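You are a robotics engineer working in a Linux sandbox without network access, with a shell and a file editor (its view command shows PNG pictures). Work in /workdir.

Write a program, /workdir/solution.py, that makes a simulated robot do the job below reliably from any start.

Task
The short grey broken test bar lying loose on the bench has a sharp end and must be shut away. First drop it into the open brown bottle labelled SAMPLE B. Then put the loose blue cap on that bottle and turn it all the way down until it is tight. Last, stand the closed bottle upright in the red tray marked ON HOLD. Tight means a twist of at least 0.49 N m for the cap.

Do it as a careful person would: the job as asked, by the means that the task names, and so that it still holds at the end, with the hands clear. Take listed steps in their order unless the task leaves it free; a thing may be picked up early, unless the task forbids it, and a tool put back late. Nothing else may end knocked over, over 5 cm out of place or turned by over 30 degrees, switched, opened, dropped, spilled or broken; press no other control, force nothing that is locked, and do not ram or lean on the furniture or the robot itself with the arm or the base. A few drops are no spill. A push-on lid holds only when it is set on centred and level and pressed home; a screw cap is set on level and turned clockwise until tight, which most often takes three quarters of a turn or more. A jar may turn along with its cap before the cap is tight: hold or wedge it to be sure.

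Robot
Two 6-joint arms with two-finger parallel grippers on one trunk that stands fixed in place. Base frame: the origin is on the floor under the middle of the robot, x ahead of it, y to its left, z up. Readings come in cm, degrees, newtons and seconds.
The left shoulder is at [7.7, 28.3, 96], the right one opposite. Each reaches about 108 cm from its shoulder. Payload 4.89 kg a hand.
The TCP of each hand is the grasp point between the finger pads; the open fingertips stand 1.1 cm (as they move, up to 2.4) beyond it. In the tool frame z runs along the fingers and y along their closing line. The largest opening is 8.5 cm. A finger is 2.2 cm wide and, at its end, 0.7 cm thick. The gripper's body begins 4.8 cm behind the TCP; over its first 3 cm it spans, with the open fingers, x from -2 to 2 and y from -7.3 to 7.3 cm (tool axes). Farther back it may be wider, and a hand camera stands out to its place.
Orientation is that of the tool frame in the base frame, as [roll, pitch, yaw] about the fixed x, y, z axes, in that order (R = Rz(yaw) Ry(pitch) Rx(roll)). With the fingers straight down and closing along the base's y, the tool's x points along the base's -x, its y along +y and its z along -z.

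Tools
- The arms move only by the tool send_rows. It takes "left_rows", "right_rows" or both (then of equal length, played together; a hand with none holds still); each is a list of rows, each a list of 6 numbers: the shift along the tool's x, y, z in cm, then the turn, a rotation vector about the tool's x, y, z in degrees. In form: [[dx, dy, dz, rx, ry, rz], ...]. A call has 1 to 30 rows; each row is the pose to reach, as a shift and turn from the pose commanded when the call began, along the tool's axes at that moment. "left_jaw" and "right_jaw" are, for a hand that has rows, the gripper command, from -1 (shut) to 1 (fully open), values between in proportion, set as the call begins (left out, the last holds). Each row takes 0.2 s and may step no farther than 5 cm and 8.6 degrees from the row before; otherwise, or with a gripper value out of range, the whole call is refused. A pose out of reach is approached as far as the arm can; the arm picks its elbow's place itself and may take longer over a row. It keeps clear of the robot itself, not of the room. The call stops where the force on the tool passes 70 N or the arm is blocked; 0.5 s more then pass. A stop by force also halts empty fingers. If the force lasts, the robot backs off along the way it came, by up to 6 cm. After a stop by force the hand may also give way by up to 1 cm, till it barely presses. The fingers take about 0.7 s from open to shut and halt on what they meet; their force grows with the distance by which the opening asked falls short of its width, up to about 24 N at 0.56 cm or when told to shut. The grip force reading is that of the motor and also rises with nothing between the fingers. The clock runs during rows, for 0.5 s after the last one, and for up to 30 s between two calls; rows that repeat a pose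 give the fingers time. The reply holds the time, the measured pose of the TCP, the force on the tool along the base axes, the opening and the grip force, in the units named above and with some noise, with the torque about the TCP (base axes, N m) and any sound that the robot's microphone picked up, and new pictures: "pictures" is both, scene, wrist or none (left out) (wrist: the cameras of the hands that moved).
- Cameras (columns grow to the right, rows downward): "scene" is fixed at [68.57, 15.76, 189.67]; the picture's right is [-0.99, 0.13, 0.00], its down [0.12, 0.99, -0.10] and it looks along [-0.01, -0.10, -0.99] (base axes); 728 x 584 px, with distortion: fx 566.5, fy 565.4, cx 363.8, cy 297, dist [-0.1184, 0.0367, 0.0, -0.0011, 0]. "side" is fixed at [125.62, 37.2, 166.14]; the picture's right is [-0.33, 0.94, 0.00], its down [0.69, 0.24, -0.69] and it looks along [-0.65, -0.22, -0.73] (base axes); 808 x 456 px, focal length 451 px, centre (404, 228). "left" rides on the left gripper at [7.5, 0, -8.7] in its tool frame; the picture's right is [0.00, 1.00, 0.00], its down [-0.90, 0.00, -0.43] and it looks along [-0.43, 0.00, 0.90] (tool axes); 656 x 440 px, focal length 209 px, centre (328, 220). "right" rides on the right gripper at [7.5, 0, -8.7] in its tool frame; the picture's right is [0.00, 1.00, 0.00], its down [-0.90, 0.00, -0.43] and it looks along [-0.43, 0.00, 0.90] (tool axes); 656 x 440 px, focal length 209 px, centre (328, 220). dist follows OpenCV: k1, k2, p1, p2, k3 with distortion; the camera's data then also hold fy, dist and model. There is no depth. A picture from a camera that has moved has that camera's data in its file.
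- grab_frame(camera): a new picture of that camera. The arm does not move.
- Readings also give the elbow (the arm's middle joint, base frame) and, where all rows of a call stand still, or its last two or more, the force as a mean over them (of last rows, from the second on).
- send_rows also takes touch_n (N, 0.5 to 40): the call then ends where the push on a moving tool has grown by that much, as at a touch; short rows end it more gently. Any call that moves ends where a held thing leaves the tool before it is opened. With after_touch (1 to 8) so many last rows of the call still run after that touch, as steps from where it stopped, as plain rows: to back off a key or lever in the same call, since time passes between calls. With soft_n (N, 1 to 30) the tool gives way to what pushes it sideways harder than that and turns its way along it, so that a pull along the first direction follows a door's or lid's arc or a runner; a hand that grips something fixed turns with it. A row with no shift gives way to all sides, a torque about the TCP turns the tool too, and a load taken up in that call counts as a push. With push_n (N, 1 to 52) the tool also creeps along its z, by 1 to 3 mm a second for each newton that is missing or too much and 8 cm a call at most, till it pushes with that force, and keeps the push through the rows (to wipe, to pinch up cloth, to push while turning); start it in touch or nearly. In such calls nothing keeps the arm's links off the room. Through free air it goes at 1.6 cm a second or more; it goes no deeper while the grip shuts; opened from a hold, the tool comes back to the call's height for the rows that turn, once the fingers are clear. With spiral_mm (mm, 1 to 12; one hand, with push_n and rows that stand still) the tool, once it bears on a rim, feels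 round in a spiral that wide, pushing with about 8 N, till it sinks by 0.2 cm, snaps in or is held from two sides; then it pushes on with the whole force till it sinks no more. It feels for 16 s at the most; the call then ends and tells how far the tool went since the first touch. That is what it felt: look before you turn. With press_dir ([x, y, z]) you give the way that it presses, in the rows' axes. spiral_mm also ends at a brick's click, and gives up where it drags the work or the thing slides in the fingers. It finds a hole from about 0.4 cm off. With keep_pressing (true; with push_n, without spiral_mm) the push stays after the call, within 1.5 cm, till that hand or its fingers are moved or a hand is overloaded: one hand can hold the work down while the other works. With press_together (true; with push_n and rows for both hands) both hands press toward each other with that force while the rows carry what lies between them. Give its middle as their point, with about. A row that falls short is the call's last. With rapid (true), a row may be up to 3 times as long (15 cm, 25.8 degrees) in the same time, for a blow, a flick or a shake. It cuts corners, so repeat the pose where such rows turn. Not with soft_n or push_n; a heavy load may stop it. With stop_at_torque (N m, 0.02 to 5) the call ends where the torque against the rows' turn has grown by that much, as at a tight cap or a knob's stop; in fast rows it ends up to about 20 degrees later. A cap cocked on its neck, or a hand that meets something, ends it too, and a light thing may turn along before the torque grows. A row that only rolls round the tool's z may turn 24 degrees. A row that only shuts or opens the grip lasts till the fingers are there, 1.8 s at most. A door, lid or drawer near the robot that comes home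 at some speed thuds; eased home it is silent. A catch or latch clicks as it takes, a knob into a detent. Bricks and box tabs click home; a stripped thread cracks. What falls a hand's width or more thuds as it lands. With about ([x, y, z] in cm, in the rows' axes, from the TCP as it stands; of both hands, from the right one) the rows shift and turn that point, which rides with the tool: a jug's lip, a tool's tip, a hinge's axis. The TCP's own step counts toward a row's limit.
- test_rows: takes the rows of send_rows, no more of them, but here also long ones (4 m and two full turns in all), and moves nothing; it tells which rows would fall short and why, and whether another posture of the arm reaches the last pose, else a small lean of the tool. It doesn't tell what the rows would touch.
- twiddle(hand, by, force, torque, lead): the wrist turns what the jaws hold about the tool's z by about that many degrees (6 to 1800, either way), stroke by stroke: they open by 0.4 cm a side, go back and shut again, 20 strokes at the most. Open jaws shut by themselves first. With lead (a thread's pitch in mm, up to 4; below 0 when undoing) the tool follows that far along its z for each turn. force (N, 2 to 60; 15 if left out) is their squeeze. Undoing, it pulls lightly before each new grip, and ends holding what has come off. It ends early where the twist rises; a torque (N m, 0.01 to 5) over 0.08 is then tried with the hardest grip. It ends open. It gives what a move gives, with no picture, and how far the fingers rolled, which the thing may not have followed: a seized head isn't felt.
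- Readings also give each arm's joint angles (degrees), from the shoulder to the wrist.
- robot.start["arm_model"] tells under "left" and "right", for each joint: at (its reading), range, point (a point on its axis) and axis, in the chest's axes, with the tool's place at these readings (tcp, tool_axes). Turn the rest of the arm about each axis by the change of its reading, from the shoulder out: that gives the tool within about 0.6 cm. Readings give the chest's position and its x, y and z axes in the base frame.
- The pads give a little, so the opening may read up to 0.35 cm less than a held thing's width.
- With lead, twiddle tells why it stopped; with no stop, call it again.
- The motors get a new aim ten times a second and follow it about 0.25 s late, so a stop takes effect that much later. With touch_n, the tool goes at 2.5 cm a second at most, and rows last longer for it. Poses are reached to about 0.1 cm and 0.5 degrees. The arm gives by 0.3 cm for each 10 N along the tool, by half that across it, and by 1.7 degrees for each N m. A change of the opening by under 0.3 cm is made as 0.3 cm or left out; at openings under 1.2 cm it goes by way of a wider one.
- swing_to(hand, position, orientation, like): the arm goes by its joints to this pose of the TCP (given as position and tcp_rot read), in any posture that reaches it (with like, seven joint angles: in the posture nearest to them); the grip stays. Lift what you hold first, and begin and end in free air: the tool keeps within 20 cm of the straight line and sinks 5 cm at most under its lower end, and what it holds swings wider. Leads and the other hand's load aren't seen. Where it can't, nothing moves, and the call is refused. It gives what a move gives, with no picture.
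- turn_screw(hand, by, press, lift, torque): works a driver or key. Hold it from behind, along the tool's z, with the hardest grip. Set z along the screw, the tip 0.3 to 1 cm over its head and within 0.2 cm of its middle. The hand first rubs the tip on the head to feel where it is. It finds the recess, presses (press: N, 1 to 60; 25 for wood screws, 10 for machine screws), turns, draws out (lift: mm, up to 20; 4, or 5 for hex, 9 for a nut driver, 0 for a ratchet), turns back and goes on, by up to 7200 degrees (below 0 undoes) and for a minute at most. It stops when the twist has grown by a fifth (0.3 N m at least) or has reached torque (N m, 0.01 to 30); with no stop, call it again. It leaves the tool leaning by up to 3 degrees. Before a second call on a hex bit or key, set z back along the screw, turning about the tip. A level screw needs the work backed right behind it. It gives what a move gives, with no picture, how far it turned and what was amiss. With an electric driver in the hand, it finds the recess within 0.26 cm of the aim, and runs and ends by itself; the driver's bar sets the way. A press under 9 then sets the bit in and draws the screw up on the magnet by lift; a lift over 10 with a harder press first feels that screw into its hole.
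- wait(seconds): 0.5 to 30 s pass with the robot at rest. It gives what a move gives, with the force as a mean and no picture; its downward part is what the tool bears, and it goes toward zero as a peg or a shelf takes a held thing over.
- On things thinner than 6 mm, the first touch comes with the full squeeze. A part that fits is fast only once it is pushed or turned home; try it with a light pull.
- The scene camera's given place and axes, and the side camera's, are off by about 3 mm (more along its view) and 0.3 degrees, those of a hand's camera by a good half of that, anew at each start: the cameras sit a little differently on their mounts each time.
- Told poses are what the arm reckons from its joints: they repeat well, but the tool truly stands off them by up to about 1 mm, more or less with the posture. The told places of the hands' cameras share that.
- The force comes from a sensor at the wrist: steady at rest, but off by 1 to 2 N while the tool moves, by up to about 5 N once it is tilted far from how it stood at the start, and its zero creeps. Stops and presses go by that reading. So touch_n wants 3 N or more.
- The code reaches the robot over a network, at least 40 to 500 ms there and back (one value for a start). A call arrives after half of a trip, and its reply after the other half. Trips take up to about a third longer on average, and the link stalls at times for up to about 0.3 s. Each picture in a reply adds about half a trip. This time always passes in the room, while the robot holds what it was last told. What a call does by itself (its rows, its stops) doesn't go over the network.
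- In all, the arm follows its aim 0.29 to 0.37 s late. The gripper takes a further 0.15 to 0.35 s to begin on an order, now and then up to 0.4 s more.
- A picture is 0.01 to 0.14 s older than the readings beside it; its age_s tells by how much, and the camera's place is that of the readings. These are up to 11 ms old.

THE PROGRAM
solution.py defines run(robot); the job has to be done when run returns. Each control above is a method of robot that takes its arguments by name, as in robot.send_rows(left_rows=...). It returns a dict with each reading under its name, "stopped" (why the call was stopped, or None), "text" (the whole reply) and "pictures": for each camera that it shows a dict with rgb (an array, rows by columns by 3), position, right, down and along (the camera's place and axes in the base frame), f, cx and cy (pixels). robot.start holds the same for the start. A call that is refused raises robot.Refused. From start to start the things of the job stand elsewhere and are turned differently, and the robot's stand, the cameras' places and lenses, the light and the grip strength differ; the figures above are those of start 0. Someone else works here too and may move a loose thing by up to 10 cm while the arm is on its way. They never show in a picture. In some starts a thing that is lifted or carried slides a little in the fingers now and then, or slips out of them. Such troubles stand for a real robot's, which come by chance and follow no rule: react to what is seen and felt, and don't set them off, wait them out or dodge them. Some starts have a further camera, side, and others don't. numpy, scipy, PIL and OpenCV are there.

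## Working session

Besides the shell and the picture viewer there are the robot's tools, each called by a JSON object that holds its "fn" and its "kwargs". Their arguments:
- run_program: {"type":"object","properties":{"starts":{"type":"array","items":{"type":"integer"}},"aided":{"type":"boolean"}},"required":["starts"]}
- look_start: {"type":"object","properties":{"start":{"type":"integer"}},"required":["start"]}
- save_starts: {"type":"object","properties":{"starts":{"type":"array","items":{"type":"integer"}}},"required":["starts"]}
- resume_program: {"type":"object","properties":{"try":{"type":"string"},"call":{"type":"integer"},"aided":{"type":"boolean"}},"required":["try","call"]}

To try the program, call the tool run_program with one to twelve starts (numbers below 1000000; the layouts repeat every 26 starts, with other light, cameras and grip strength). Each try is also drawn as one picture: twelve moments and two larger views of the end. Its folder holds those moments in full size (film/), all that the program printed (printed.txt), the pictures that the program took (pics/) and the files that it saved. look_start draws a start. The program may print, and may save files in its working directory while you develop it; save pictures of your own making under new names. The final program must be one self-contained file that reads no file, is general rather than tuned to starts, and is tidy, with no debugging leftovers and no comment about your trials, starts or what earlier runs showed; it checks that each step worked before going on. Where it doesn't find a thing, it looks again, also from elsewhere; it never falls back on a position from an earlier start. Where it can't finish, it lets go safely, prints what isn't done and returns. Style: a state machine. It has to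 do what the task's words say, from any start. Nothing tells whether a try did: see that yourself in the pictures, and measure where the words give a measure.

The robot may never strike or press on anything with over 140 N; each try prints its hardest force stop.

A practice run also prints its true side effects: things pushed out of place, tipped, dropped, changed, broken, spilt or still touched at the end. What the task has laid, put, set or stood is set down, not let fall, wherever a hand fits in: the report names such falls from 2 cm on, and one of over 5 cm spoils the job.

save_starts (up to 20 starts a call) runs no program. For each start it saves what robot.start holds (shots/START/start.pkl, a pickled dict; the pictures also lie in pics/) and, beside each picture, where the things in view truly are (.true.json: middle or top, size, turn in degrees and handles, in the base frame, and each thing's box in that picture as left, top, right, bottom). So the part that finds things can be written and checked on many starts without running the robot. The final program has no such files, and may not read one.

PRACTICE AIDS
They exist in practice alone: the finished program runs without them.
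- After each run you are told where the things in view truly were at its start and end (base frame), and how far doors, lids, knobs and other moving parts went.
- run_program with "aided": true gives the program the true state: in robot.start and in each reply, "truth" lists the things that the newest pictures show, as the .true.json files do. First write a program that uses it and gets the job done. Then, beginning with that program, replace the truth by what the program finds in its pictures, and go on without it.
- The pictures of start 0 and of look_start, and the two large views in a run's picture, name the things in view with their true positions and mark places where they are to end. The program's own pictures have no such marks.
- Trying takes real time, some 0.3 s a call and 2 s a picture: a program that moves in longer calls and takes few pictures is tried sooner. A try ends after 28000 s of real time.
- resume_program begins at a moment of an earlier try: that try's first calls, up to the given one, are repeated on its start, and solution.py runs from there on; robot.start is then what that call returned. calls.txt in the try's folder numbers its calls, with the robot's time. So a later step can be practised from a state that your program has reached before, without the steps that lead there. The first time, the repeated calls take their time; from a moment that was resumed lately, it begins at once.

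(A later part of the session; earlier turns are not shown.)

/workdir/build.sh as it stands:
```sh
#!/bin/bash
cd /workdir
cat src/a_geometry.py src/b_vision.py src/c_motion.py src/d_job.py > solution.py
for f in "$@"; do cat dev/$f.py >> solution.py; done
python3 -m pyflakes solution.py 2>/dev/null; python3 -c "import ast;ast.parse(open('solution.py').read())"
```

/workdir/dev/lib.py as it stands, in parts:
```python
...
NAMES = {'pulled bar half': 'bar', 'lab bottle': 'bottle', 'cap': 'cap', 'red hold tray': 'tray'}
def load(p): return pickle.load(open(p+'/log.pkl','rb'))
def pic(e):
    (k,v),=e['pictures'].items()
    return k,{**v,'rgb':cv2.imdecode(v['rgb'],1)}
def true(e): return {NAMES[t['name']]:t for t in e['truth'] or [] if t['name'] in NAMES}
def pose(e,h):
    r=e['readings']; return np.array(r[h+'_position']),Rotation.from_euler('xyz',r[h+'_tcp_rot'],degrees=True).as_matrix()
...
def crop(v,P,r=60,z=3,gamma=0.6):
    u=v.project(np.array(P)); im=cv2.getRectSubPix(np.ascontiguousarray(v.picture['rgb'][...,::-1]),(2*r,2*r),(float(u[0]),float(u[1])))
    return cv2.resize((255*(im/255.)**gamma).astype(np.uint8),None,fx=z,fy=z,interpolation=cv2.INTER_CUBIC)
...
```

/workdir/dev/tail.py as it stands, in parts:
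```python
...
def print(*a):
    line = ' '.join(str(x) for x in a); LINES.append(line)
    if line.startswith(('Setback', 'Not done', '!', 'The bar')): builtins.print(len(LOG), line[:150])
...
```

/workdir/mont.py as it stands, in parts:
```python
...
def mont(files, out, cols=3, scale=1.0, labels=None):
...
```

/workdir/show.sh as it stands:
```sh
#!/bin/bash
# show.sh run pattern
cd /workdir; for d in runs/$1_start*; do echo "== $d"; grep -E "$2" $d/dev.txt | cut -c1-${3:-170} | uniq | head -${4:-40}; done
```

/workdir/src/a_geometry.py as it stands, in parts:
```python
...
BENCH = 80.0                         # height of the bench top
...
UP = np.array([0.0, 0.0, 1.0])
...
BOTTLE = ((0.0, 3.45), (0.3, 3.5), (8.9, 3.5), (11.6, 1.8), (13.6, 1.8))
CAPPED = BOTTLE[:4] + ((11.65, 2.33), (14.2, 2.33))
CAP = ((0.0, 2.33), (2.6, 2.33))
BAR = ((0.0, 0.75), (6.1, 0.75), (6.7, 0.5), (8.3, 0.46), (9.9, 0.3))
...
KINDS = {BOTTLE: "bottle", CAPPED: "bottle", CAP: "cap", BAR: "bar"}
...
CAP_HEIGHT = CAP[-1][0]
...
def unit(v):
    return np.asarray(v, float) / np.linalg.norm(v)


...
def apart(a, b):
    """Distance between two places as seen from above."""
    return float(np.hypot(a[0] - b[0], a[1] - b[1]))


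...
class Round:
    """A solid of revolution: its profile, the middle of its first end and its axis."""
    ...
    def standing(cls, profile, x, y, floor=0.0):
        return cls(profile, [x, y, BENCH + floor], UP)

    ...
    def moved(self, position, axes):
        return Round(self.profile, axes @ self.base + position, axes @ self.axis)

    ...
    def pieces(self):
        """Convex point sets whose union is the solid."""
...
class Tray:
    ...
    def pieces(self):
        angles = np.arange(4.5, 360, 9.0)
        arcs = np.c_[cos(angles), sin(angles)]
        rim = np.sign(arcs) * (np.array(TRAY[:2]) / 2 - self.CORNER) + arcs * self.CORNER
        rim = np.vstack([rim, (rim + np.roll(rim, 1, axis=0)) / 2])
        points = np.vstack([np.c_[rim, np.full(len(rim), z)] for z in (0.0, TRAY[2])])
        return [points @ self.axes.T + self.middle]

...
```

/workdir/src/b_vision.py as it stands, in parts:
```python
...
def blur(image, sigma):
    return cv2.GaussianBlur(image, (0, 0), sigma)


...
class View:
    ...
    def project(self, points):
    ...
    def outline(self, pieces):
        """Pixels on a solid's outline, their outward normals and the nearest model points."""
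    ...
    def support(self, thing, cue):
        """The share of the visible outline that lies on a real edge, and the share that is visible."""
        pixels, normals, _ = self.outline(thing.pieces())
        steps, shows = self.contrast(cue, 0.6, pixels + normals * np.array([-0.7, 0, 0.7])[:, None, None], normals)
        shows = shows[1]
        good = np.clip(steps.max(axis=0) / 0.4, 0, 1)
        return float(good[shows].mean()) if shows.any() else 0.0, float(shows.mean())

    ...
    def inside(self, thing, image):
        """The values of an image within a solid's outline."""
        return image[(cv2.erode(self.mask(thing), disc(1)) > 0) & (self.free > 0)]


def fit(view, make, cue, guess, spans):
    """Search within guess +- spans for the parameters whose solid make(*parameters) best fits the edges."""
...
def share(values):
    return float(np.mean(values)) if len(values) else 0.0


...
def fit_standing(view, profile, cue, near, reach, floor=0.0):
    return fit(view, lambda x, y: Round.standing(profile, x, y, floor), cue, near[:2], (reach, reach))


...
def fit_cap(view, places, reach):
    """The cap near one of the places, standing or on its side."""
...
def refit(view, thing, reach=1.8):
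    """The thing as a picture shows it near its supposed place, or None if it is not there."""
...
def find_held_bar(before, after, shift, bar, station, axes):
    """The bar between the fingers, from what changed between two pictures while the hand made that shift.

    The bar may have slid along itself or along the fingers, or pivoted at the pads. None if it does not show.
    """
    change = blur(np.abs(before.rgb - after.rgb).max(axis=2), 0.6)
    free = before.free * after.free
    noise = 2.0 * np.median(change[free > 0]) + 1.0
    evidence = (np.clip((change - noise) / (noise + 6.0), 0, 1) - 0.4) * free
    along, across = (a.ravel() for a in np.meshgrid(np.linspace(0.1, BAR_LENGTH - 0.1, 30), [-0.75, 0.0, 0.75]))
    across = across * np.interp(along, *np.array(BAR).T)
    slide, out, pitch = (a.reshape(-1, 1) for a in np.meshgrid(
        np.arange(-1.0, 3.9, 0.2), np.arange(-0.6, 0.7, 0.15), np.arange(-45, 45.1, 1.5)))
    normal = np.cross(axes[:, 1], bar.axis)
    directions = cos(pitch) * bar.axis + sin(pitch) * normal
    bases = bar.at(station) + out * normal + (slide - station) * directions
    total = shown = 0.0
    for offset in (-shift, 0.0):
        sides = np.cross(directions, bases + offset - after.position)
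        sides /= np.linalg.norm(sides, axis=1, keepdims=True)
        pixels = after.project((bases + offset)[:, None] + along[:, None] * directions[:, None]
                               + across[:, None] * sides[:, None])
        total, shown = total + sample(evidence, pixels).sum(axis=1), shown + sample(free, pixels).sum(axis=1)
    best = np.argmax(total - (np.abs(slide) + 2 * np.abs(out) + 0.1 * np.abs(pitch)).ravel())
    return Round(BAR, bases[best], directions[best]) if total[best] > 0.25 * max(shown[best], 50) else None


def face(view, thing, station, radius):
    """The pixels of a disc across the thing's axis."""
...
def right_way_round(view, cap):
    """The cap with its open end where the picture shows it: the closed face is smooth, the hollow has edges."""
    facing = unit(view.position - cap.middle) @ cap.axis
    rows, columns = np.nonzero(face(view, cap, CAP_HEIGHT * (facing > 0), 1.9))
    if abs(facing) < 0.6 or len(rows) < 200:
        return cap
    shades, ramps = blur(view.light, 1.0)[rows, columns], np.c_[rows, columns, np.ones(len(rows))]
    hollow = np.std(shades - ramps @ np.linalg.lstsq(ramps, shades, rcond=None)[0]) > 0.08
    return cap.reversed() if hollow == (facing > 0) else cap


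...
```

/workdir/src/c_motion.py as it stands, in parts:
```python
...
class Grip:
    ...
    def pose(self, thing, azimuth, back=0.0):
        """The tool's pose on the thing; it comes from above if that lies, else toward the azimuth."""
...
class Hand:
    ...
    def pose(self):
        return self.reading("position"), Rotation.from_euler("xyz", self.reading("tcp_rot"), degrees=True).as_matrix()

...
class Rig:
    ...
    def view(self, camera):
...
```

View /workdir/runs/021_start41/film.png

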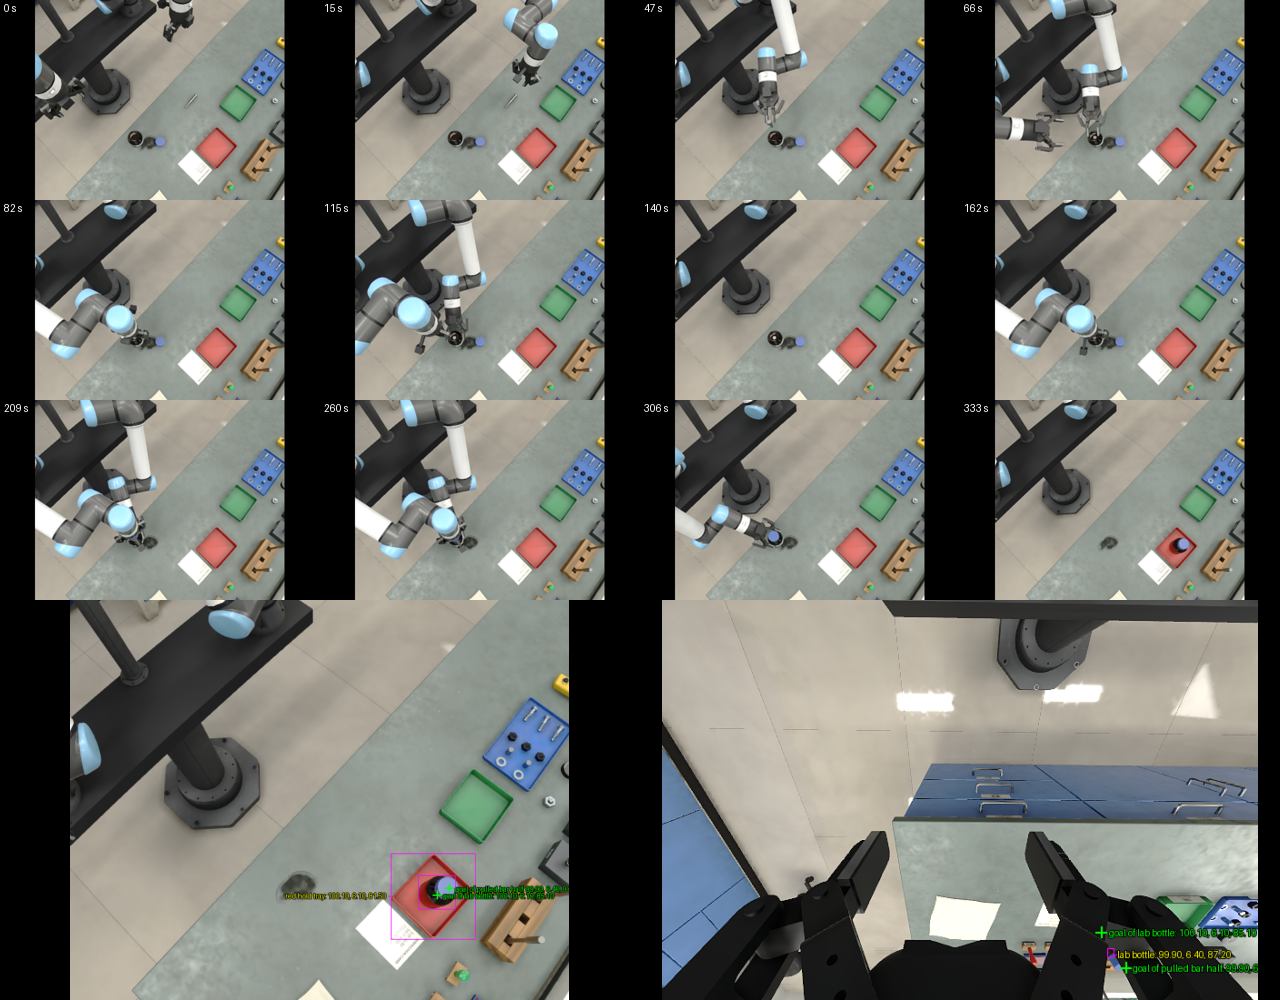

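```bash
cd /workdir && cat mont.py; python3 - <<'E'
from dev.lib import *
ims=[]
for s in (41,42):
    L=load(f'runs/021_start{s}')
    for e in L[14:28]:
        if e['pictures']: print(s,e['n'],list(e['pictures']),e['who'][:4])
    idx=[e['n'] for e in L[14:30] if e['pictures'] and 'aim_bar' in e['who']]
    for a,b in ((idx[0],idx[2]),(idx[3],idx[5])):
        va,vb=view(L[a]),view(L[b])
        e=L[b]; (h,ld),=e['loads'].items(); bar=Round(*ld).moved(*pose(e,h))
        ch=blur(np.abs(va.rgb-vb.rgb).max(axis=2),0.6)
        print(s,a,b,'median change',np.median(ch), 'mean', va.rgb.mean(), vb.rgb.mean())
        u=vb.project(bar.middle)
        ims+= [crop(va,bar.middle,70,2),crop(vb,bar.middle,70,2),cv2.resize(cv2.cvtColor(np.clip(cv2.getRectSubPix(ch,(140,140),(float(u[0]),float(u[1])))*6,0,255).astype(np.uint8),cv2.COLOR_GRAY2BGR),None,fx=2,fy=2)]
cv2.imwrite('v/a.png',np.vstack([np.hstack(ims[i:i+3]) for i in range(0,12,3)]))
E
```

```text
import sys, cv2, numpy as np
def mont(files, out, cols=3, scale=1.0, labels=None):
    ims=[cv2.imread(f) if isinstance(f,str) else f for f in files]
    h=max(i.shape[0] for i in ims); w=max(i.shape[1] for i in ims)
    rows=(len(ims)+cols-1)//cols
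    M=np.zeros((rows*h,cols*w,3),np.uint8)
    for k,i in enumerate(ims):
        i=i.copy()
        if labels: cv2.putText(i,str(labels[k]),(5,22),0,0.7,(0,255,255),2)
        M[k//cols*h:k//cols*h+i.shape[0],k%cols*w:k%cols*w+i.shape[1]]=i
    if scale!=1: M=cv2.resize(M,None,fx=scale,fy=scale,interpolation=cv2.INTER_AREA if scale<1 else cv2.INTER_CUBIC)
    cv2.imwrite(out,M)
41 15 ['right'] ['view', 'aim_bar', 'wrapped', 'attempt']
41 16 ['left'] ['view', 'aim_bar', 'wrapped', 'attempt']
41 18 ['right'] ['view', 'aim_bar', 'wrapped', 'attempt']
41 20 ['scene'] ['view', 'views', 'survey', 'survey']
41 23 ['right'] ['view', 'aim_bar', 'wrapped', 'attempt']
41 24 ['left'] ['view', 'aim_bar', 'wrapped', 'attempt']
41 26 ['right'] ['view', 'aim_bar', 'wrapped', 'attempt']
41 15 18 median change 14.922422 mean 116.19322 103.75133
41 23 26 median change 2.560306 mean 111.73385 111.10223
42 15 ['right'] ['view', 'aim_bar', 'wrapped', 'attempt']
42 16 ['left'] ['view', 'aim_bar', 'wrapped', 'attempt']
42 18 ['right'] ['view', 'aim_bar', 'wrapped', 'attempt']
42 20 ['scene'] ['view', 'views', 'survey', 'survey']
42 23 ['right'] ['view', 'aim_bar', 'wrapped', 'attempt']
42 24 ['left'] ['view', 'aim_bar', 'wrapped', 'attempt']
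42 26 ['right'] ['view', 'aim_bar', 'wrapped', 'attempt']
42 15 18 median change 15.80282 mean 125.9441 112.36369
42 23 26 median change 6.260243 mean 127.737526 122.13231
```

View /workdir/v/a.png

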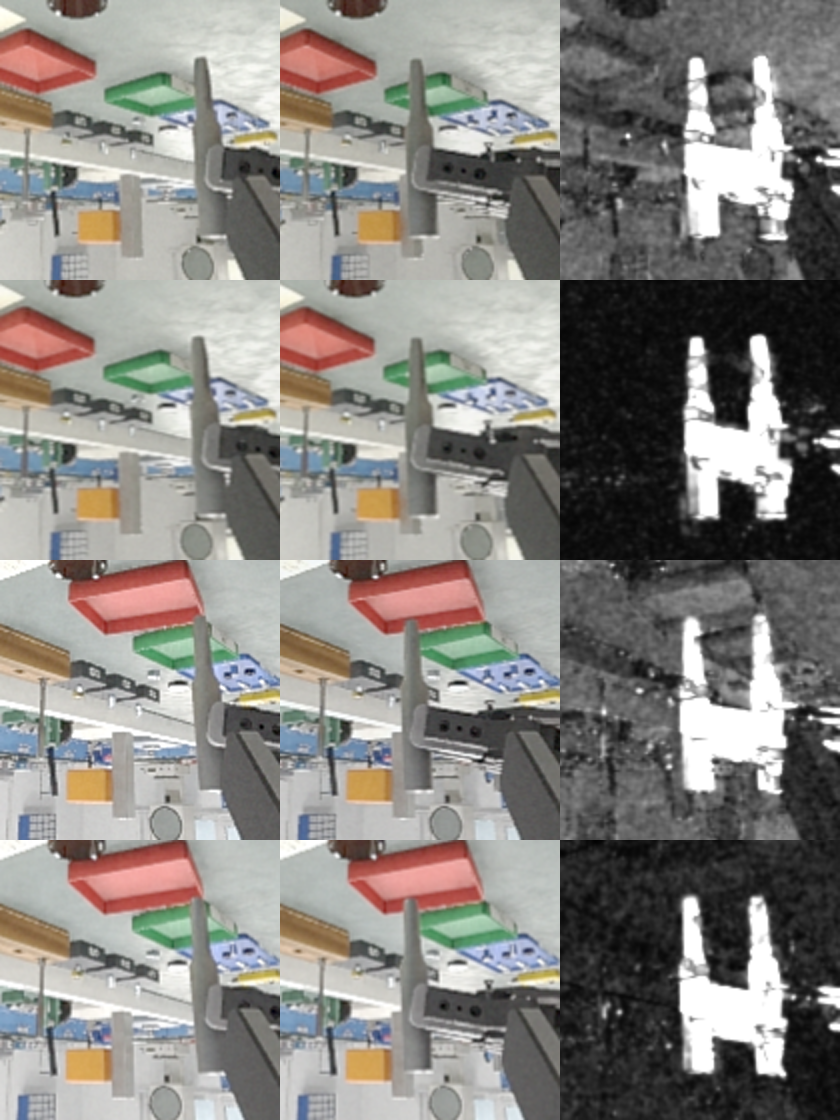

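```bash
cd /workdir && cat dev/ed.py; python3 - <<'E'
from dev.lib import *
L=load('runs/021_start41')
ims=[]
for n in (53,63,81):
    e=L[n]; v=view(e); print(e['who'][:3], list(e['pictures']))
    c=Round.standing(CAP,76.7,-10.1)
    s=fit_standing(v,CAP,'blue',c.middle,1.8)
    print(n,s.middle,v.support(s,'blue'),share(v.inside(s,v.blue)>0.18), np.percentile(v.inside(s,v.blue),[5,25,50,75]))
    im=np.ascontiguousarray(v.picture['rgb'][...,::-1]).copy()
    px,_,_=v.outline(s.pieces())
    u=v.project(s.middle)
    def cr(im): 
        o=cv2.resize(cv2.getRectSubPix(im,(120,120),(float(u[0]),float(u[1]))),None,fx=3,fy=3,interpolation=cv2.INTER_CUBIC)
        return o
    a=cr(im); b=cr(cv2.cvtColor(np.clip(v.blue*300+60,0,255).astype(np.uint8),cv2.COLOR_GRAY2BGR))
    for p in px: cv2.circle(b,tuple(int(x) for x in (p-u+60)*3),1,(0,0,255),-1)
    ims.append(np.vstack([a,b]))
cv2.imwrite('v/a.png',np.hstack(ims))
E
```

```text
def sub(f,a,b):
    f={'A':'src/a_geometry.py','V':'src/b_vision.py','M':'src/c_motion.py','J':'src/d_job.py','T':'dev/tail.py','F':'dev/fault.py'}.get(f,f)
    s=open('/workdir/'+f).read(); assert s.count(a)==1,(f,a,s.count(a)); open('/workdir/'+f,'w').write(s.replace(a,b))
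def between(f,a,b,new):
    f={'A':'src/a_geometry.py','V':'src/b_vision.py','M':'src/c_motion.py','J':'src/d_job.py','T':'dev/tail.py','F':'dev/fault.py'}.get(f,f)
    s=open('/workdir/'+f).read(); i=s.index(a); j=s.index(b,i); open('/workdir/'+f,'w').write(s[:i]+new+s[j:])
['view', 'take', 'pick_up'] ['right']
53 [ 76.74 -10.1   81.3 ] (0.6745452880859375, 1.0) 0.9993753903810119 [0.41 0.49 0.54 0.58]
['view', 'take', 'pick_up'] ['right']
63 [ 76.91 -10.19  81.3 ] (0.9953452944755554, 1.0) 1.0 [0.25 0.29 0.34 0.41]
['view', 'take', 'pick_up'] ['right']
81 [ 77.13 -10.09  81.3 ] (0.9608454704284668, 1.0) 1.0 [0.25 0.27 0.29 0.41]
```

View /workdir/v/a.png

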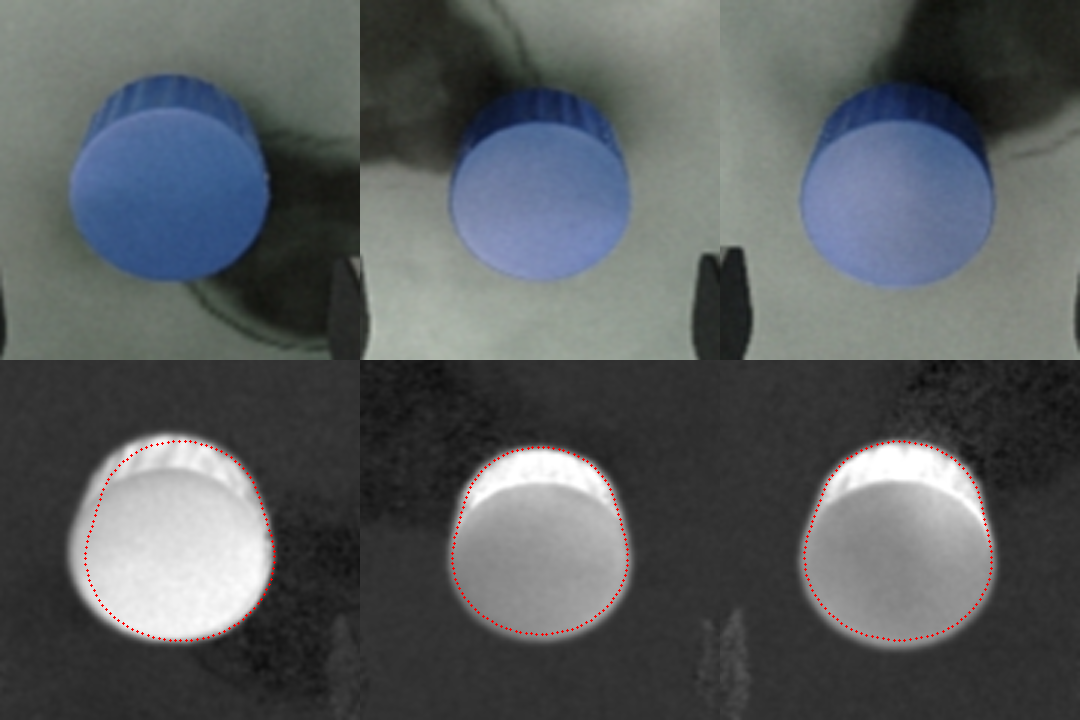

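```bash
cd /workdir && cat dev/t_find.py; cat > dev/t_near.py <<'E'
from dev.lib import *
import sys
def scaled(k): 
    P=tuple((s*k,r*k) for s,r in CAP); KINDS[P]='cap'; return P
for p in sorted(glob.glob('runs/0*_start*')):
    if not os.path.exists(p+'/log.pkl') or p<'runs/012': continue
    L=load(p)
    for i,e in enumerate(L):
        if e['pictures'] and 'take' in e['who'] and 'mind_bottle' not in e['who'] and 'take_cap' in e['who']:
            v=view(e); c=Round(*e['things']['cap'])
            if not c.upright: continue
            s=fit_standing(v,CAP,'blue',c.middle,1.8)
            f=fit(v,lambda x,y,k: Round(scaled(k),[x,y,BENCH+1.3-1.3*k],UP),'blue',(*s.middle[:2],1.0),(0.5,0.5,0.08))
            t=true(e).get('cap')
            R=pose(e,list(e['pictures'])[0])[1]
            print(p[5:],i,'sup %.2f -> %.2f'%(v.support(s,'blue')[0],v.support(f,'blue')[0]),'k %.3f'%(f.radius/2.33),'blue %.2f'%np.median(v.inside(s,v.blue)), t and ((s.middle-t['centre'])@R)[:2], t and ((f.middle-t['centre'])@R)[:2], t and t['tilt'])
E
python3 -m dev.t_near 2>&1 | tail -80
```

```text
# offline: the finders on every logged survey picture, against the truth
import sys; sys.path.insert(0,'/workdir')
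from dev.lib import *
tot=collections.Counter()
for p in sorted(sum((glob.glob(f'runs/{r}_*') for r in sys.argv[1:]),[])):
    L=load(p); bench=None; last={}
    for e in L:
        if e['control']!='grab_frame' or 'survey' not in e['who'] or 'park' in e['who']: continue
        cam=list(e['pictures'])[0]; t=true(e)
        key=(cam,str([t[k]['centre'] for k in sorted(t)]))
        if key in last or 'bottle' not in t or t['bottle']['centre'][2]<0: continue
        last[key]=1; plan=Plan(view(e))
        if cam=='scene' and (not e['loads'] or not bench):
            tr=find_tray(plan)
            if not tr: print(p,e['n'],'NO TRAY'); continue
            bench=Bench(plan,tr)
        if cam not in('scene','side') or 'bottle' in [Round(*l).kind for l in e['loads'].values()]: continue
        prof=CAPPED if any(x['things'].get('bottle',[0])[0]==CAPPED for x in L[:e['n']+1]) else BOTTLE
        t0=time.time(); f=find_bottle(plan,bench,prof); T=t['bottle']; tot[cam]+=1
        if f is None or apart(f.middle,T['centre'])>1.6 or f.upright!=(T['tilt']<45):
            tot[cam+' bad']+=1; print(p,e['n'],cam,'capped' if prof is CAPPED else '',T['centre'],T['tilt'],f and (f.middle,f.axis,np.round(plan.view.support(f,cue_for(f)),2)))
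print(tot)
015_start12 54 sup 1.00 -> 1.00 k 1.015 blue 0.56 [ 0.06 -0.25] [ 0.06 -0.26] 0
015_start14 69 sup 1.00 -> 1.00 k 1.006 blue 0.47 [0.15 0.09] [0.15 0.09] 0
015_start15 41 sup 1.00 -> 1.00 k 1.016 blue 0.50 [-0.29  0.09] [-0.29  0.08] 0
015_start2 39 sup 1.00 -> 1.00 k 1.027 blue 0.53 [-0.1   0.13] [-0.1   0.11] 0
015_start4 40 sup 1.00 -> 1.00 k 1.040 blue 0.59 [-0.24  0.21] [-0.24  0.18] 0
016_start14 58 sup 1.00 -> 1.00 k 1.005 blue 0.47 [0.14 0.07] [0.14 0.07] 0
016_start16 91 sup 1.00 -> 1.00 k 1.021 blue 0.39 [ 0.1  -0.16] [ 0.09 -0.16] 0
016_start17 44 sup 1.00 -> 1.00 k 1.024 blue 0.41 [-0.12 -0.02] [-0.14 -0.06] 0
016_start18 45 sup 1.00 -> 1.00 k 1.020 blue 0.58 [0.23 0.28] [0.23 0.27] 0
016_start19 62 sup 1.00 -> 1.00 k 1.032 blue 0.54 [0.09 0.05] [0.1  0.03] 0
016_start20 59 sup 1.00 -> 1.00 k 1.026 blue 0.46 [0.2  0.21] [0.21 0.19] 0
017_start21 25 sup 1.00 -> 1.00 k 1.021 blue 0.34 [0.13 0.19] [0.11 0.18] 0
017_start21 73 sup 1.00 -> 1.00 k 1.000 blue 0.49 [ 0.1  -0.03] [ 0.1  -0.03] 0
017_start21 126 sup 1.00 -> 1.00 k 0.996 blue 0.61 [ 0.04 -0.09] [ 0.06 -0.09] 180
017_start21 178 sup 1.00 -> 1.00 k 0.996 blue 0.39 [ 0.02 -0.09] [ 0.03 -0.09] 0
017_start3 18 sup 0.96 -> 1.00 k 1.048 blue 0.55 [0.11 0.08] [0.09 0.01] 0
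017_start6 20 sup 1.00 -> 1.00 k 1.021 blue 0.47 [-0.08  0.2 ] [-0.09  0.17] 0
017_start6 53 sup 1.00 -> 1.00 k 1.011 blue 0.54 [-0.01  0.01] [-0.03 -0.  ] 0
017_start9 20 sup 1.00 -> 1.00 k 1.033 blue 0.49 [0.02 0.34] [0.02 0.31] 0
017_start9 52 sup 1.00 -> 1.00 k 1.005 blue 0.76 [ 0.06 -0.05] [ 0.06 -0.05] 180
018_start10 60 sup 1.00 -> 1.00 k 1.006 blue 0.66 [ 0.27 -0.13] [ 0.27 -0.13] 0
018_start11 58 sup 1.00 -> 1.00 k 1.031 blue 0.49 [0.18 0.  ] [ 0.16 -0.02] 0
018_start13 60 sup 1.00 -> 1.00 k 1.000 blue 0.36 [-0.06  0.04] [-0.06  0.04] 0
018_start7 72 sup 1.00 -> 1.00 k 1.021 blue 0.50 [0.05 0.37] [0.05 0.35] 0
019_start0 20 sup 1.00 -> 1.00 k 1.016 blue 0.47 [0.12 0.05] [0.12 0.05] 0
019_start2 32 sup 1.00 -> 1.00 k 1.027 blue 0.54 [-0.1   0.15] [-0.09  0.12] 0
019_start2 64 sup 1.00 -> 1.00 k 1.017 blue 0.78 [-0.04  0.07] [-0.05  0.06] 180
019_start2 119 sup 1.00 -> 1.00 k 1.016 blue 0.54 [-0.    0.06] [-0.    0.06] 0
019_start22 34 sup 1.00 -> 1.00 k 1.016 blue 0.56 [-0.14  0.07] [-0.14  0.06] 0
019_start22 66 sup 1.00 -> 1.00 k 1.020 blue 0.76 [-0.14  0.05] [-0.14  0.04] 180
019_start22 122 sup 1.00 -> 1.00 k 1.005 blue 0.55 [-0.13 -0.02] [-0.13 -0.02] 0
019_start23 17 sup 1.00 -> 1.00 k 1.005 blue 0.37 [0.31 0.22] [0.3  0.22] 0
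019_start23 48 sup 1.00 -> 1.00 k 1.005 blue 0.70 [0.22 0.25] [0.22 0.24] 180
019_start23 103 sup 1.00 -> 1.00 k 1.005 blue 0.48 [0.2  0.16] [0.2  0.16] 0
019_start24 26 sup 1.00 -> 1.00 k 1.033 blue 0.53 [-0.09  0.44] [-0.08  0.42] 0
019_start24 73 sup 1.00 -> 1.00 k 1.021 blue 0.48 [-0.11  0.08] [-0.11  0.07] 0
019_start24 101 sup 1.00 -> 1.00 k 1.021 blue 0.49 [-0.15  0.04] [-0.15  0.04] 0
019_start24 129 sup 1.00 -> 1.00 k 1.021 blue 0.49 [-0.07  0.05] [-0.07  0.05] 0
019_start8 20 sup 1.00 -> 1.00 k 1.011 blue 0.50 [-0.12  0.22] [-0.11  0.21] 0
019_start8 53 sup 1.00 -> 1.00 k 1.005 blue 0.59 [-0.1   0.17] [-0.09  0.17] 1
020_start0 19 sup 1.00 -> 1.00 k 1.016 blue 0.47 [0.13 0.02] [0.13 0.02] 0
020_start0 78 sup 1.00 -> 1.00 k 1.005 blue 0.66 [-0.    0.01] [-0.01  0.02] 180
020_start0 114 sup 1.00 -> 1.00 k 1.008 blue 0.70 [0.16 0.04] [0.15 0.04] 180
020_start0 166 sup 1.00 -> 1.00 k 1.010 blue 0.40 [0.12 0.1 ] [0.11 0.09] 0
020_start15 20 sup 1.00 -> 1.00 k 1.020 blue 0.50 [-0.28  0.1 ] [-0.28  0.09] 0
020_start21 20 sup 1.00 -> 1.00 k 1.027 blue 0.53 [-0.05  0.14] [-0.06  0.12] 0
020_start7 19 sup 1.00 -> 1.00 k 1.021 blue 0.50 [0.03 0.37] [0.04 0.35] 0
020_start7 51 sup 1.00 -> 1.00 k 1.026 blue 0.61 [-0.03  0.04] [-0.06  0.06] 180
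020_start7 105 sup 1.00 -> 1.00 k 1.012 blue 0.50 [0.06 0.27] [0.06 0.27] 0
021_start40 60 sup 1.00 -> 1.00 k 1.011 blue 0.49 None None None
021_start41 53 sup 0.67 -> 1.00 k 1.064 blue 0.54 None None None
021_start41 81 sup 0.96 -> 1.00 k 1.049 blue 0.29 None None None
021_start42 67 sup 1.00 -> 1.00 k 1.027 blue 0.57 None None None
021_start43 44 sup 1.00 -> 1.00 k 1.005 blue 0.42 None None None
021_start44 46 sup 1.00 -> 1.00 k 1.026 blue 0.57 None None None
021_start45 58 sup 1.00 -> 1.00 k 0.990 blue 0.54 None None None
```

```bash
cd /workdir && python3 - <<'E'
import json,glob
t=json.load(open(glob.glob('shots/0/pics/*scene*.true.json')[0]))
for x in (t if isinstance(t,list) else t.get('things',t)):
    if x['name'] in('cap','lab bottle'): print(x)
E
python3 - <<'E'
from dev.ed import *
sub('A','(11.65, 2.33), (14.2, 2.33)','(11.65, 2.38), (14.2, 2.38)')
sub('A','CAP = ((0.0, 2.33), (2.6, 2.33))','CAP = ((0.0, 2.38), (2.6, 2.38))')
sub('V','''    change = blur(np.abs(before.rgb - after.rgb).max(axis=2), 0.6)
    free = before.free * after.free
''','''    free = before.free * after.free
    exposure = np.median((after.rgb[free > 0] + 1) / (before.rgb[free > 0] + 1), axis=0)
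    change = blur(np.abs(before.rgb * exposure - after.rgb).max(axis=2), 0.6)
''')
E
sed -i 's/f.radius\/2.33/f.radius\/2.38/' dev/t_near.py; python3 -m dev.t_near 2>&1 | awk '{print $1,$2,$4,$6,$8}' | sort -k3,3n | head -8
cat > dev/t_held.py <<'E'
from dev.lib import *
import sys
for p in sorted(glob.glob('runs/0*_start*')):
    if not os.path.exists(p+'/log.pkl') or p<'runs/'+sys.argv[1]: continue
    L=load(p); idx=[e['n'] for e in L if e['pictures'] and 'aim_bar' in e['who'] and e['loads'] and list(e['pictures'])[0] not in e['loads']]
    for a,b in zip(idx,idx[1:]):
        if b-a>5 or 'survey' in str([e['who'] for e in L[a:b]]): continue
        e=L[b]; (h,ld),=e['loads'].items(); P,R=pose(e,h); bar=Round(*ld).moved(P,R)
        f=find_held_bar(view(L[a]),view(L[b]),P-pose(L[a],h)[0],bar,3.4,R); t=true(e).get('bar')
        print(p[5:],b,f and (f.middle-bar.middle, round(float(np.degrees(np.cross(bar.axis,f.axis)@R[:,1])),1)), 'err',f and t and f.middle-t['centre'], 'used', Round(*L[b+1]['loads'][h]).moved(P,R).middle-bar.middle if L[b+1]['loads'] else None)
E
python3 -m dev.t_held 015
```

```text
{'name': 'lab bottle', 'centre': [68.3, 13.1, 86.8], 'size': [7.0, 7.0, 13.6], 'yaw': -1.0, 'tilt': 0, 'foot_top_z': [80.0, 93.6], 'box': [345, 323, 384, 361]}
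File "<frozen line in 
File "<frozen line in 
KeyError: ((0.0, (2.6,  
Traceback (most call  
v=view(e); c=Round(*e['things']['cap'])   
~~~~~^^^^^^^^^^^^^^^^^^^^^    
File "/workdir/dev/t_near.py", 10, <module> 
File "<string>", 99, __init__ 
016_start14 18 (array([-0.,  0.,  1.]), 0.0) err [-0.06 -0.06  0.01] used [-0.  0.  1.]
016_start16 18 (array([-0.15,  0.12,  0.  ]), 1.5) err [-0.13  0.09  0.07] used [-0.15  0.11  0.2 ]
016_start17 18 (array([ 0. ,  0. , -0.2]), 0.0) err [ 0.04 -0.04  0.  ] used [-0.04  0.03 -0.2 ]
016_start18 18 (array([ 0.19, -0.16, -0.4 ]), 1.5) err [ 0.14 -0.11 -0.29] used [ 0.19 -0.16 -0.4 ]
016_start19 18 (array([ 0.12, -0.09,  0.2 ]), 0.0) err [ 0.06 -0.11  0.11] used [ 0.12 -0.09  0.2 ]
016_start20 18 (array([ 0. ,  0. , -0.2]), 0.0) err [-0.01  0.03 -0.04] used [-0.08  0.07 -0.2 ]
018_start10 33 (array([ 0.25, -0.17,  0.2 ]), 0.0) err [ 0.19 -0.15 -0.12] used [ 0.22 -0.15  0.2 ]
018_start11 32 (array([-0.04,  0.03, -0.4 ]), 1.5) err [ 0.07  0.   -0.24] used [-0.04  0.03 -0.4 ]
018_start13 33 (array([ 0. , -0. ,  0.2]), 0.0) err [0.02 0.08 0.03] used [ 0.  -0.   0.4]
018_start7 46 (array([ 0.53, -0.3 ,  0.  ]), -6.0) err [ 0.13 -0.02 -0.01] used [ 0.4  -0.23  0.01]
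021_start40 19 (array([-0.03,  0.02,  0.2 ]), 1.5) err None used [-0.03  0.02  0.2 ]
021_start41 18 (array([-0. ,  0. ,  0.2]), 0.0) err None used [0. 0. 0.]
021_start41 26 (array([0., 0., 0.]), 0.0) err None used [0. 0. 0.]
021_start42 18 (array([ 0.24, -0.18,  0.  ]), 0.0) err None used [0. 0. 0.]
021_start42 26 (array([ 0.24, -0.18,  0.  ]), 0.0) err None used [ 0.24 -0.18  0.  ]
021_start43 18 (array([-0.04,  0.03, -0.4 ]), 1.5) err None used [-0.04  0.03 -0.4 ]
021_start44 19 (array([ 0.2 , -0.16, -0.4 ]), -3.0) err None used [ 0.2  -0.16 -0.4 ]
021_start45 18 (array([ 0.32, -0.25, -0.2 ]), 1.5) err None used [ 0.32 -0.25 -0.2 ]
```

```bash
cd /workdir && python3 - <<'E'
from dev.ed import *
sub('dev/lib.py',"def load(p): return pickle.load(open(p+'/log.pkl','rb'))","""def load(p):
    L=pickle.load(open(p+'/log.pkl','rb'))
    for e in L:
        for d in (e.get('things') or {},e.get('loads') or {}):
            for k,t in d.items(): d[k]=({2:CAP,6:CAPPED}.get(len(t[0]),t[0]),)+t[1:]
    return L""")
E
python3 -m dev.t_near 2>&1 | awk '{print $1,$2,$4,$6,$8}' | sort -k3,3n | head -8; python3 - <<'E'
from dev.lib import *
# all near looks at a cap that is not standing: is the posture still found?
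for p in sorted(glob.glob('runs/0*_start*')):
    if not os.path.exists(p+'/log.pkl') or p<'runs/017': continue
    L=load(p)
    for i,e in enumerate(L):
        if e['pictures'] and e['who'][1]=='take' and 'cap' in e['things'] and true(e).get('cap'):
            c=Round(*e['things']['cap']); t=true(e)['cap']; P,R=pose(e,list(e['pictures'])[0])
            if apart(P,c.middle)>7 or 'hold_bottle' in e['who']: continue
            v=view(e); f=refit(v,c)
            tilt=f and np.degrees(np.arccos(f.axis[2]))
            if f is None or abs(tilt-t['tilt'])>20 or t['tilt']>20: print(p,i,t['tilt'],tilt,f and f.middle-t['centre'],f and v.support(f,'blue'))
E
```

```text
015_start12 54 1.00 1.00 0.995
015_start14 69 1.00 1.00 0.989
015_start15 41 1.00 1.00 1.000
015_start2 39 1.00 1.00 1.008
015_start4 40 1.00 1.00 1.021
016_start14 58 1.00 1.00 0.989
016_start16 91 1.00 1.00 1.001
016_start17 44 1.00 1.00 1.005
runs/017_start21 83 0 180.0 [ 0.26 -0.1   0.  ] (1.0, 1.0)
runs/017_start21 98 90 90.0 [-0.17  0.06 -0.02] (1.0, 1.0)
runs/017_start21 126 180 180.0 [0.1  0.01 0.  ] (1.0, 1.0)
runs/017_start21 136 180 180.0 [ 0.24 -0.04  0.  ] (1.0, 1.0)
runs/017_start21 151 90 90.0 [-0.17  0.02 -0.02] (1.0, 1.0)
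runs/017_start9 52 180 180.0 [0.07 0.02 0.  ] (1.0, 1.0)
runs/017_start9 63 180 180.0 [ 0.05 -0.07  0.  ] (1.0, 1.0)
runs/019_start2 64 180 180.0 [-0.06 -0.06  0.  ] (1.0, 1.0)
runs/019_start2 75 180 180.0 [-0.06 -0.02  0.  ] (1.0, 1.0)
runs/019_start2 91 90 90.0 [ 0.02  0.07 -0.02] (1.0, 1.0)
runs/019_start22 66 180 180.0 [-0.16  0.01  0.  ] (1.0, 1.0)
runs/019_start22 77 180 180.0 [-0.15  0.17  0.  ] (1.0, 1.0)
runs/019_start22 93 90 90.0 [ 0.03 -0.01 -0.02] (1.0, 1.0)
runs/019_start23 48 180 180.0 [-0.02 -0.32  0.  ] (1.0, 1.0)
runs/019_start23 59 180 180.0 [-0.03 -0.27  0.  ] (1.0, 1.0)
runs/019_start23 76 90 90.0 [ 0.04  0.16 -0.02] (1.0, 1.0)
runs/020_start0 35 90 90.0 [ 0.18 -0.15 -0.02] (1.0, 1.0)
runs/020_start0 50 90 90.0 [-0.01 -0.12 -0.02] (1.0, 1.0)
runs/020_start0 78 180 180.0 [-0.02  0.01  0.  ] (1.0, 1.0)
runs/020_start0 88 180 180.0 [-0.21 -0.07  0.  ] (1.0, 1.0)
runs/020_start0 114 180 180.0 [ 0.13 -0.06  0.  ] (1.0, 1.0)
runs/020_start0 125 180 180.0 [ 0.02 -0.1   0.  ] (1.0, 1.0)
runs/020_start0 139 90 90.0 [-0.02 -0.17 -0.02] (1.0, 1.0)
runs/020_start7 51 180 180.0 [0.03 0.07 0.  ] (1.0, 1.0)
runs/020_start7 62 180 180.0 [ 0.07 -0.05  0.  ] (1.0, 1.0)
runs/020_start7 76 90 90.0 [ 0.17 -0.21 -0.02] (1.0, 1.0)
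```

```bash
cd /workdir && python3 - <<'E'
from dev.lib import *
ims=[]
rows_=[]
for p in sorted(glob.glob('runs/0*_start*')):
    if not os.path.exists(p+'/log.pkl') or p<'runs/015': continue
    L=load(p)
    for i,e in enumerate(L):
        if e['pictures'] and e['who'][1]=='take' and 'cap' in e['things']:
            c=Round(*e['things']['cap']); t=true(e).get('cap'); P,R=pose(e,list(e['pictures'])[0])
            if apart(P,c.middle)>7 or 'hold_bottle' in e['who']: continue
            v=view(e); f=fit_cap(v,[c.middle],1.8)
            if not f or not f.upright: continue
            facing = unit(v.position - f.middle) @ f.axis
            rows, columns = np.nonzero(face(v, f, CAP_HEIGHT * (facing > 0), 1.9))
            shades, ramps = blur(v.light, 1.0)[rows, columns], np.c_[rows, columns, np.ones(len(rows))]
            sd=np.std(shades - ramps @ np.linalg.lstsq(ramps, shades, rcond=None)[0])
            rows_.append((sd,t['tilt'] if t else 0,p,i,facing,len(rows),crop(v,f.middle,45,2,1)))
rows_.sort(key=lambda r:r[0])
for r in rows_:
    if r[0]>0.035 or r[1]>90 or abs(r[4])<0.6: print(np.round(r[0],3),r[1:6])
sel=[r for r in rows_ if r[0]>0.035 or abs(r[4])<0.6][:20]
mont([r[6] for r in sel],'v/a.png',5,1,['%.3f %d'%(r[0],r[1]) for r in sel])
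E
```

```text
0.006 (0, 'runs/016_start14', 31, np.float64(0.5899034094218213), 1767)
0.006 (0, 'runs/015_start14', 41, np.float64(0.5864314769801576), 2074)
0.007 (0, 'runs/017_start21', 83, np.float64(0.32528692312481217), 497)
0.012 (0, 'runs/016_start16', 54, np.float64(0.3709642119890904), 522)
0.037 (0, 'runs/021_start43', 44, np.float64(0.9049585006837678), 1909)
0.044 (0, 'runs/017_start21', 73, np.float64(0.8961638792763664), 1871)
0.052 (0, 'runs/019_start22', 122, np.float64(0.8849965520382568), 1774)
0.054 (0, 'runs/019_start24', 101, np.float64(0.8812458719732311), 1751)
0.057 (0, 'runs/019_start24', 129, np.float64(0.8829746278730533), 1763)
0.057 (0, 'runs/019_start24', 73, np.float64(0.8814952513398023), 1789)
0.085 (180, 'runs/019_start2', 64, np.float64(0.8839002508506042), 1792)
0.096 (180, 'runs/019_start22', 66, np.float64(0.885666992615855), 1802)
0.099 (180, 'runs/020_start0', 114, np.float64(0.9033775300295576), 1888)
0.121 (180, 'runs/017_start21', 136, np.float64(0.3232530997773239), 475)
0.129 (180, 'runs/017_start9', 52, np.float64(0.9077178674228039), 1959)
0.135 (180, 'runs/020_start0', 78, np.float64(0.9118682617701362), 1963)
0.138 (180, 'runs/020_start0', 88, np.float64(0.3343779025147763), 516)
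0.152 (180, 'runs/019_start23', 59, np.float64(0.953387439437408), 1875)
0.16 (180, 'runs/017_start21', 126, np.float64(0.8929157217288516), 1811)
0.168 (180, 'runs/020_start7', 62, np.float64(0.9335863746440727), 1798)
0.169 (180, 'runs/019_start22', 77, np.float64(0.33862200248036606), 551)
0.176 (180, 'runs/020_start7', 51, np.float64(0.8814464976204762), 1767)
0.183 (180, 'runs/019_start23', 48, np.float64(0.879061630828562), 1760)
0.191 (180, 'runs/020_start0', 125, np.float64(0.9478585918878493), 1858)
0.193 (180, 'runs/019_start2', 75, np.float64(0.9478716162388224), 1850)
0.205 (180, 'runs/017_start9', 63, np.float64(0.9549187683576955), 1909)
```

View /workdir/v/a.png

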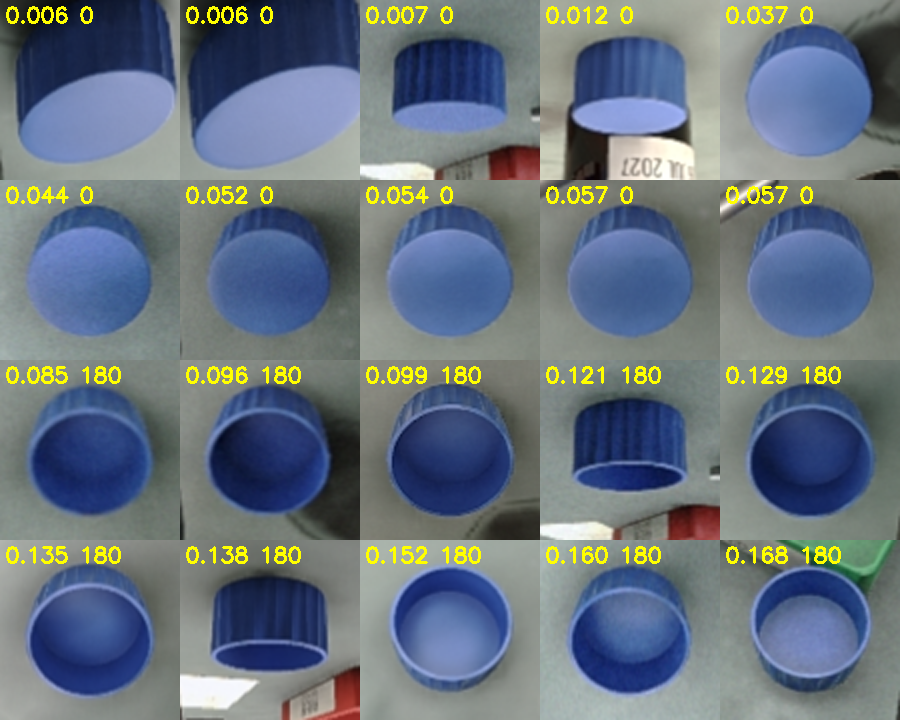

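```bash
cd /workdir && python3 - <<'E'
from dev.lib import *
R_=[]
for p in sorted(glob.glob('runs/0*_start*')):
    if not os.path.exists(p+'/log.pkl') or p<'runs/015': continue
    L=load(p)
    for i,e in enumerate(L):
        if e['pictures'] and e['who'][1]=='take' and 'cap' in e['things']:
            c=Round(*e['things']['cap']); t=true(e).get('cap'); P,R=pose(e,list(e['pictures'])[0])
            if apart(P,c.middle)>7 or 'hold_bottle' in e['who']: continue
            v=view(e); f=fit_cap(v,[c.middle],1.8)
            if not f or not f.upright: continue
            facing = unit(v.position - f.middle) @ f.axis
            out=[]
            for rad in (1.75,1.9,2.0):
                rows, columns = np.nonzero(face(v, f, CAP_HEIGHT * (facing > 0), rad))
                y,x=rows-rows.mean(),columns-columns.mean()
                for img in (blur(v.light, 1.0),blur(np.log(v.rgb[...,0]+14),1.0)):
                  shades=img[rows,columns]
                  for deg in (1,2,3):
                    A=np.array([x**a*y**b for a in range(deg+1) for b in range(deg+1-a)]).T
                    out.append(np.std(shades-A@np.linalg.lstsq(A,shades,rcond=None)[0]))
            R_.append([(t['tilt'] if t else 0)>90]+out)
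R_=np.array(R_); h=R_[:,0]>0
np.set_printoptions(precision=3)
print(len(R_),h.sum())
a,b=R_[~h,1:].max(0),R_[h,1:].min(0)
for n,x,y in zip(itertools.product((1.75,1.9,2.0),('light','red'),(1,2,3)),a,b): print(n,round(x,3),round(y,3),round(y/x,2))
E
```

```text
75 16
(1.75, 'light', 1) 0.051 0.078 1.52
(1.75, 'light', 2) 0.022 0.053 2.43
(1.75, 'light', 3) 0.014 0.034 2.32
(1.75, 'red', 1) 0.068 0.087 1.28
(1.75, 'red', 2) 0.028 0.057 2.0
(1.75, 'red', 3) 0.02 0.035 1.72
(1.9, 'light', 1) 0.057 0.085 1.5
(1.9, 'light', 2) 0.023 0.063 2.68
(1.9, 'light', 3) 0.015 0.038 2.57
(1.9, 'red', 1) 0.076 0.097 1.27
(1.9, 'red', 2) 0.03 0.067 2.2
(1.9, 'red', 3) 0.021 0.04 1.92
(2.0, 'light', 1) 0.061 0.087 1.44
(2.0, 'light', 2) 0.024 0.067 2.77
(2.0, 'light', 3) 0.016 0.041 2.63
(2.0, 'red', 1) 0.082 0.102 1.24
(2.0, 'red', 2) 0.033 0.073 2.22
(2.0, 'red', 3) 0.025 0.044 1.75
```

```bash
cd /workdir && python3 - <<'E'
from dev.ed import *
sub('V','''    shades, ramps = blur(view.light, 1.0)[rows, columns], np.c_[rows, columns, np.ones(len(rows))]
    hollow = np.std(shades - ramps @ np.linalg.lstsq(ramps, shades, rcond=None)[0]) > 0.08
''','''    shades, x, y = blur(view.light, 1.0)[rows, columns], columns - columns.mean(), rows - rows.mean()
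    gloss = np.c_[np.ones(len(x)), x, y, x * x, x * y, y * y]
    hollow = np.std(shades - gloss @ np.linalg.lstsq(gloss, shades, rcond=None)[0]) > 0.043
''')
E
./build.sh tail; ./show.sh 021 "Setback|turn |@" 150 20
```

```text
== runs/021_start40
   @ 69 155.1 ['the right tool went since the first touch: [-0.03, -0.1, -1.56]', 'stopped in row 3 (right hand): it sank and bears again, or is held 
   turn 400.0 [72.47 -0.39 94.14] [ 0.   -0.01  0.39] [-0.04 -0.05 -0.43] 36.0
   turn 420.0 [72.48 -0.42 94.13] [-0.13  0.12  0.72] [-0.01 -0.13 -0.69] 35.1
Done: turn the cap tight.
== runs/021_start41
Setback in aim_bar: I cannot make out the bar between the fingers.
   @ 32 65.6 ['heard: thud']
Setback in take_cap: the cap lies another way than it seemed from afar.
Setback in rearrange: the cap lies another way than it seemed from afar.
   @ 90 220.5 ['the right tool went since the first touch: [0.12, 0.0, -1.51]', 'stopped in row 3 (right hand): it sank and bears again, or is held fr
   turn 400.0 [ 67.68 -17.21  94.26] [0.13 0.18 0.52] [-0.23  0.16 -0.51] 37.9
   turn 420.0 [ 67.66 -17.22  94.26] [0.3  0.29 0.8 ] [-0.31 -0.04 -0.76] 37.6
Done: turn the cap tight.
== runs/021_start42
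Setback in aim_bar: I cannot make out the bar between the fingers.
   @ 76 187.1 ['the right tool went since the first touch: [-0.05, -0.26, 0.02]']
   turn 400.0 [72.69  2.6  94.22] [-0.03  0.11  0.55] [ 0.24 -0.13 -0.47] 29.7
   turn 420.0 [72.79  2.53 94.22] [-0.1   0.11  0.47] [ 0.12 -0.14 -0.42] 29.0
   turn 426.0 [72.81  2.51 94.22] [-0.09  0.22  0.78] [ 0.11 -0.12 -0.77] 29.6
Done: turn the cap tight.
== runs/021_start43
   @ 24 50.5 ['heard: thud']
   turn 400.0 [68.49 -1.85 94.2 ] [0.2  0.24 0.52] [ 0.06  0.06 -0.57] 30.7
   turn 420.0 [68.51 -1.86 94.18] [0.28 0.16 0.74] [ 0.11  0.08 -0.74] 30.5
Done: turn the cap tight.
== runs/021_start44
   @ 25 57.0 ['heard: thud']
   turn 400.0 [64.32 -6.77 94.2 ] [-0.15  0.11  0.57] [-0.26 -0.04 -1.61] 34.4
   turn 420.0 [64.3  -6.78 94.2 ] [-0.23  0.28  0.76] [-0.34 -0.19 -1.76] 34.4
Done: turn the cap tight.
== runs/021_start45
   turn 400.0 [72.39 -0.28 94.2 ] [0.25 0.16 0.57] [-0.32 -0.25 -0.47] 32.6
   turn 420.0 [72.37 -0.24 94.2 ] [0.26 0.18 0.71] [-0.3  -0.24 -0.61] 32.6
   turn 426.0 [72.3  -0.25 94.18] [0.27 0.28 0.91] [-0.3  -0.31 -0.79] 32.8
Done: turn the cap tight.
```

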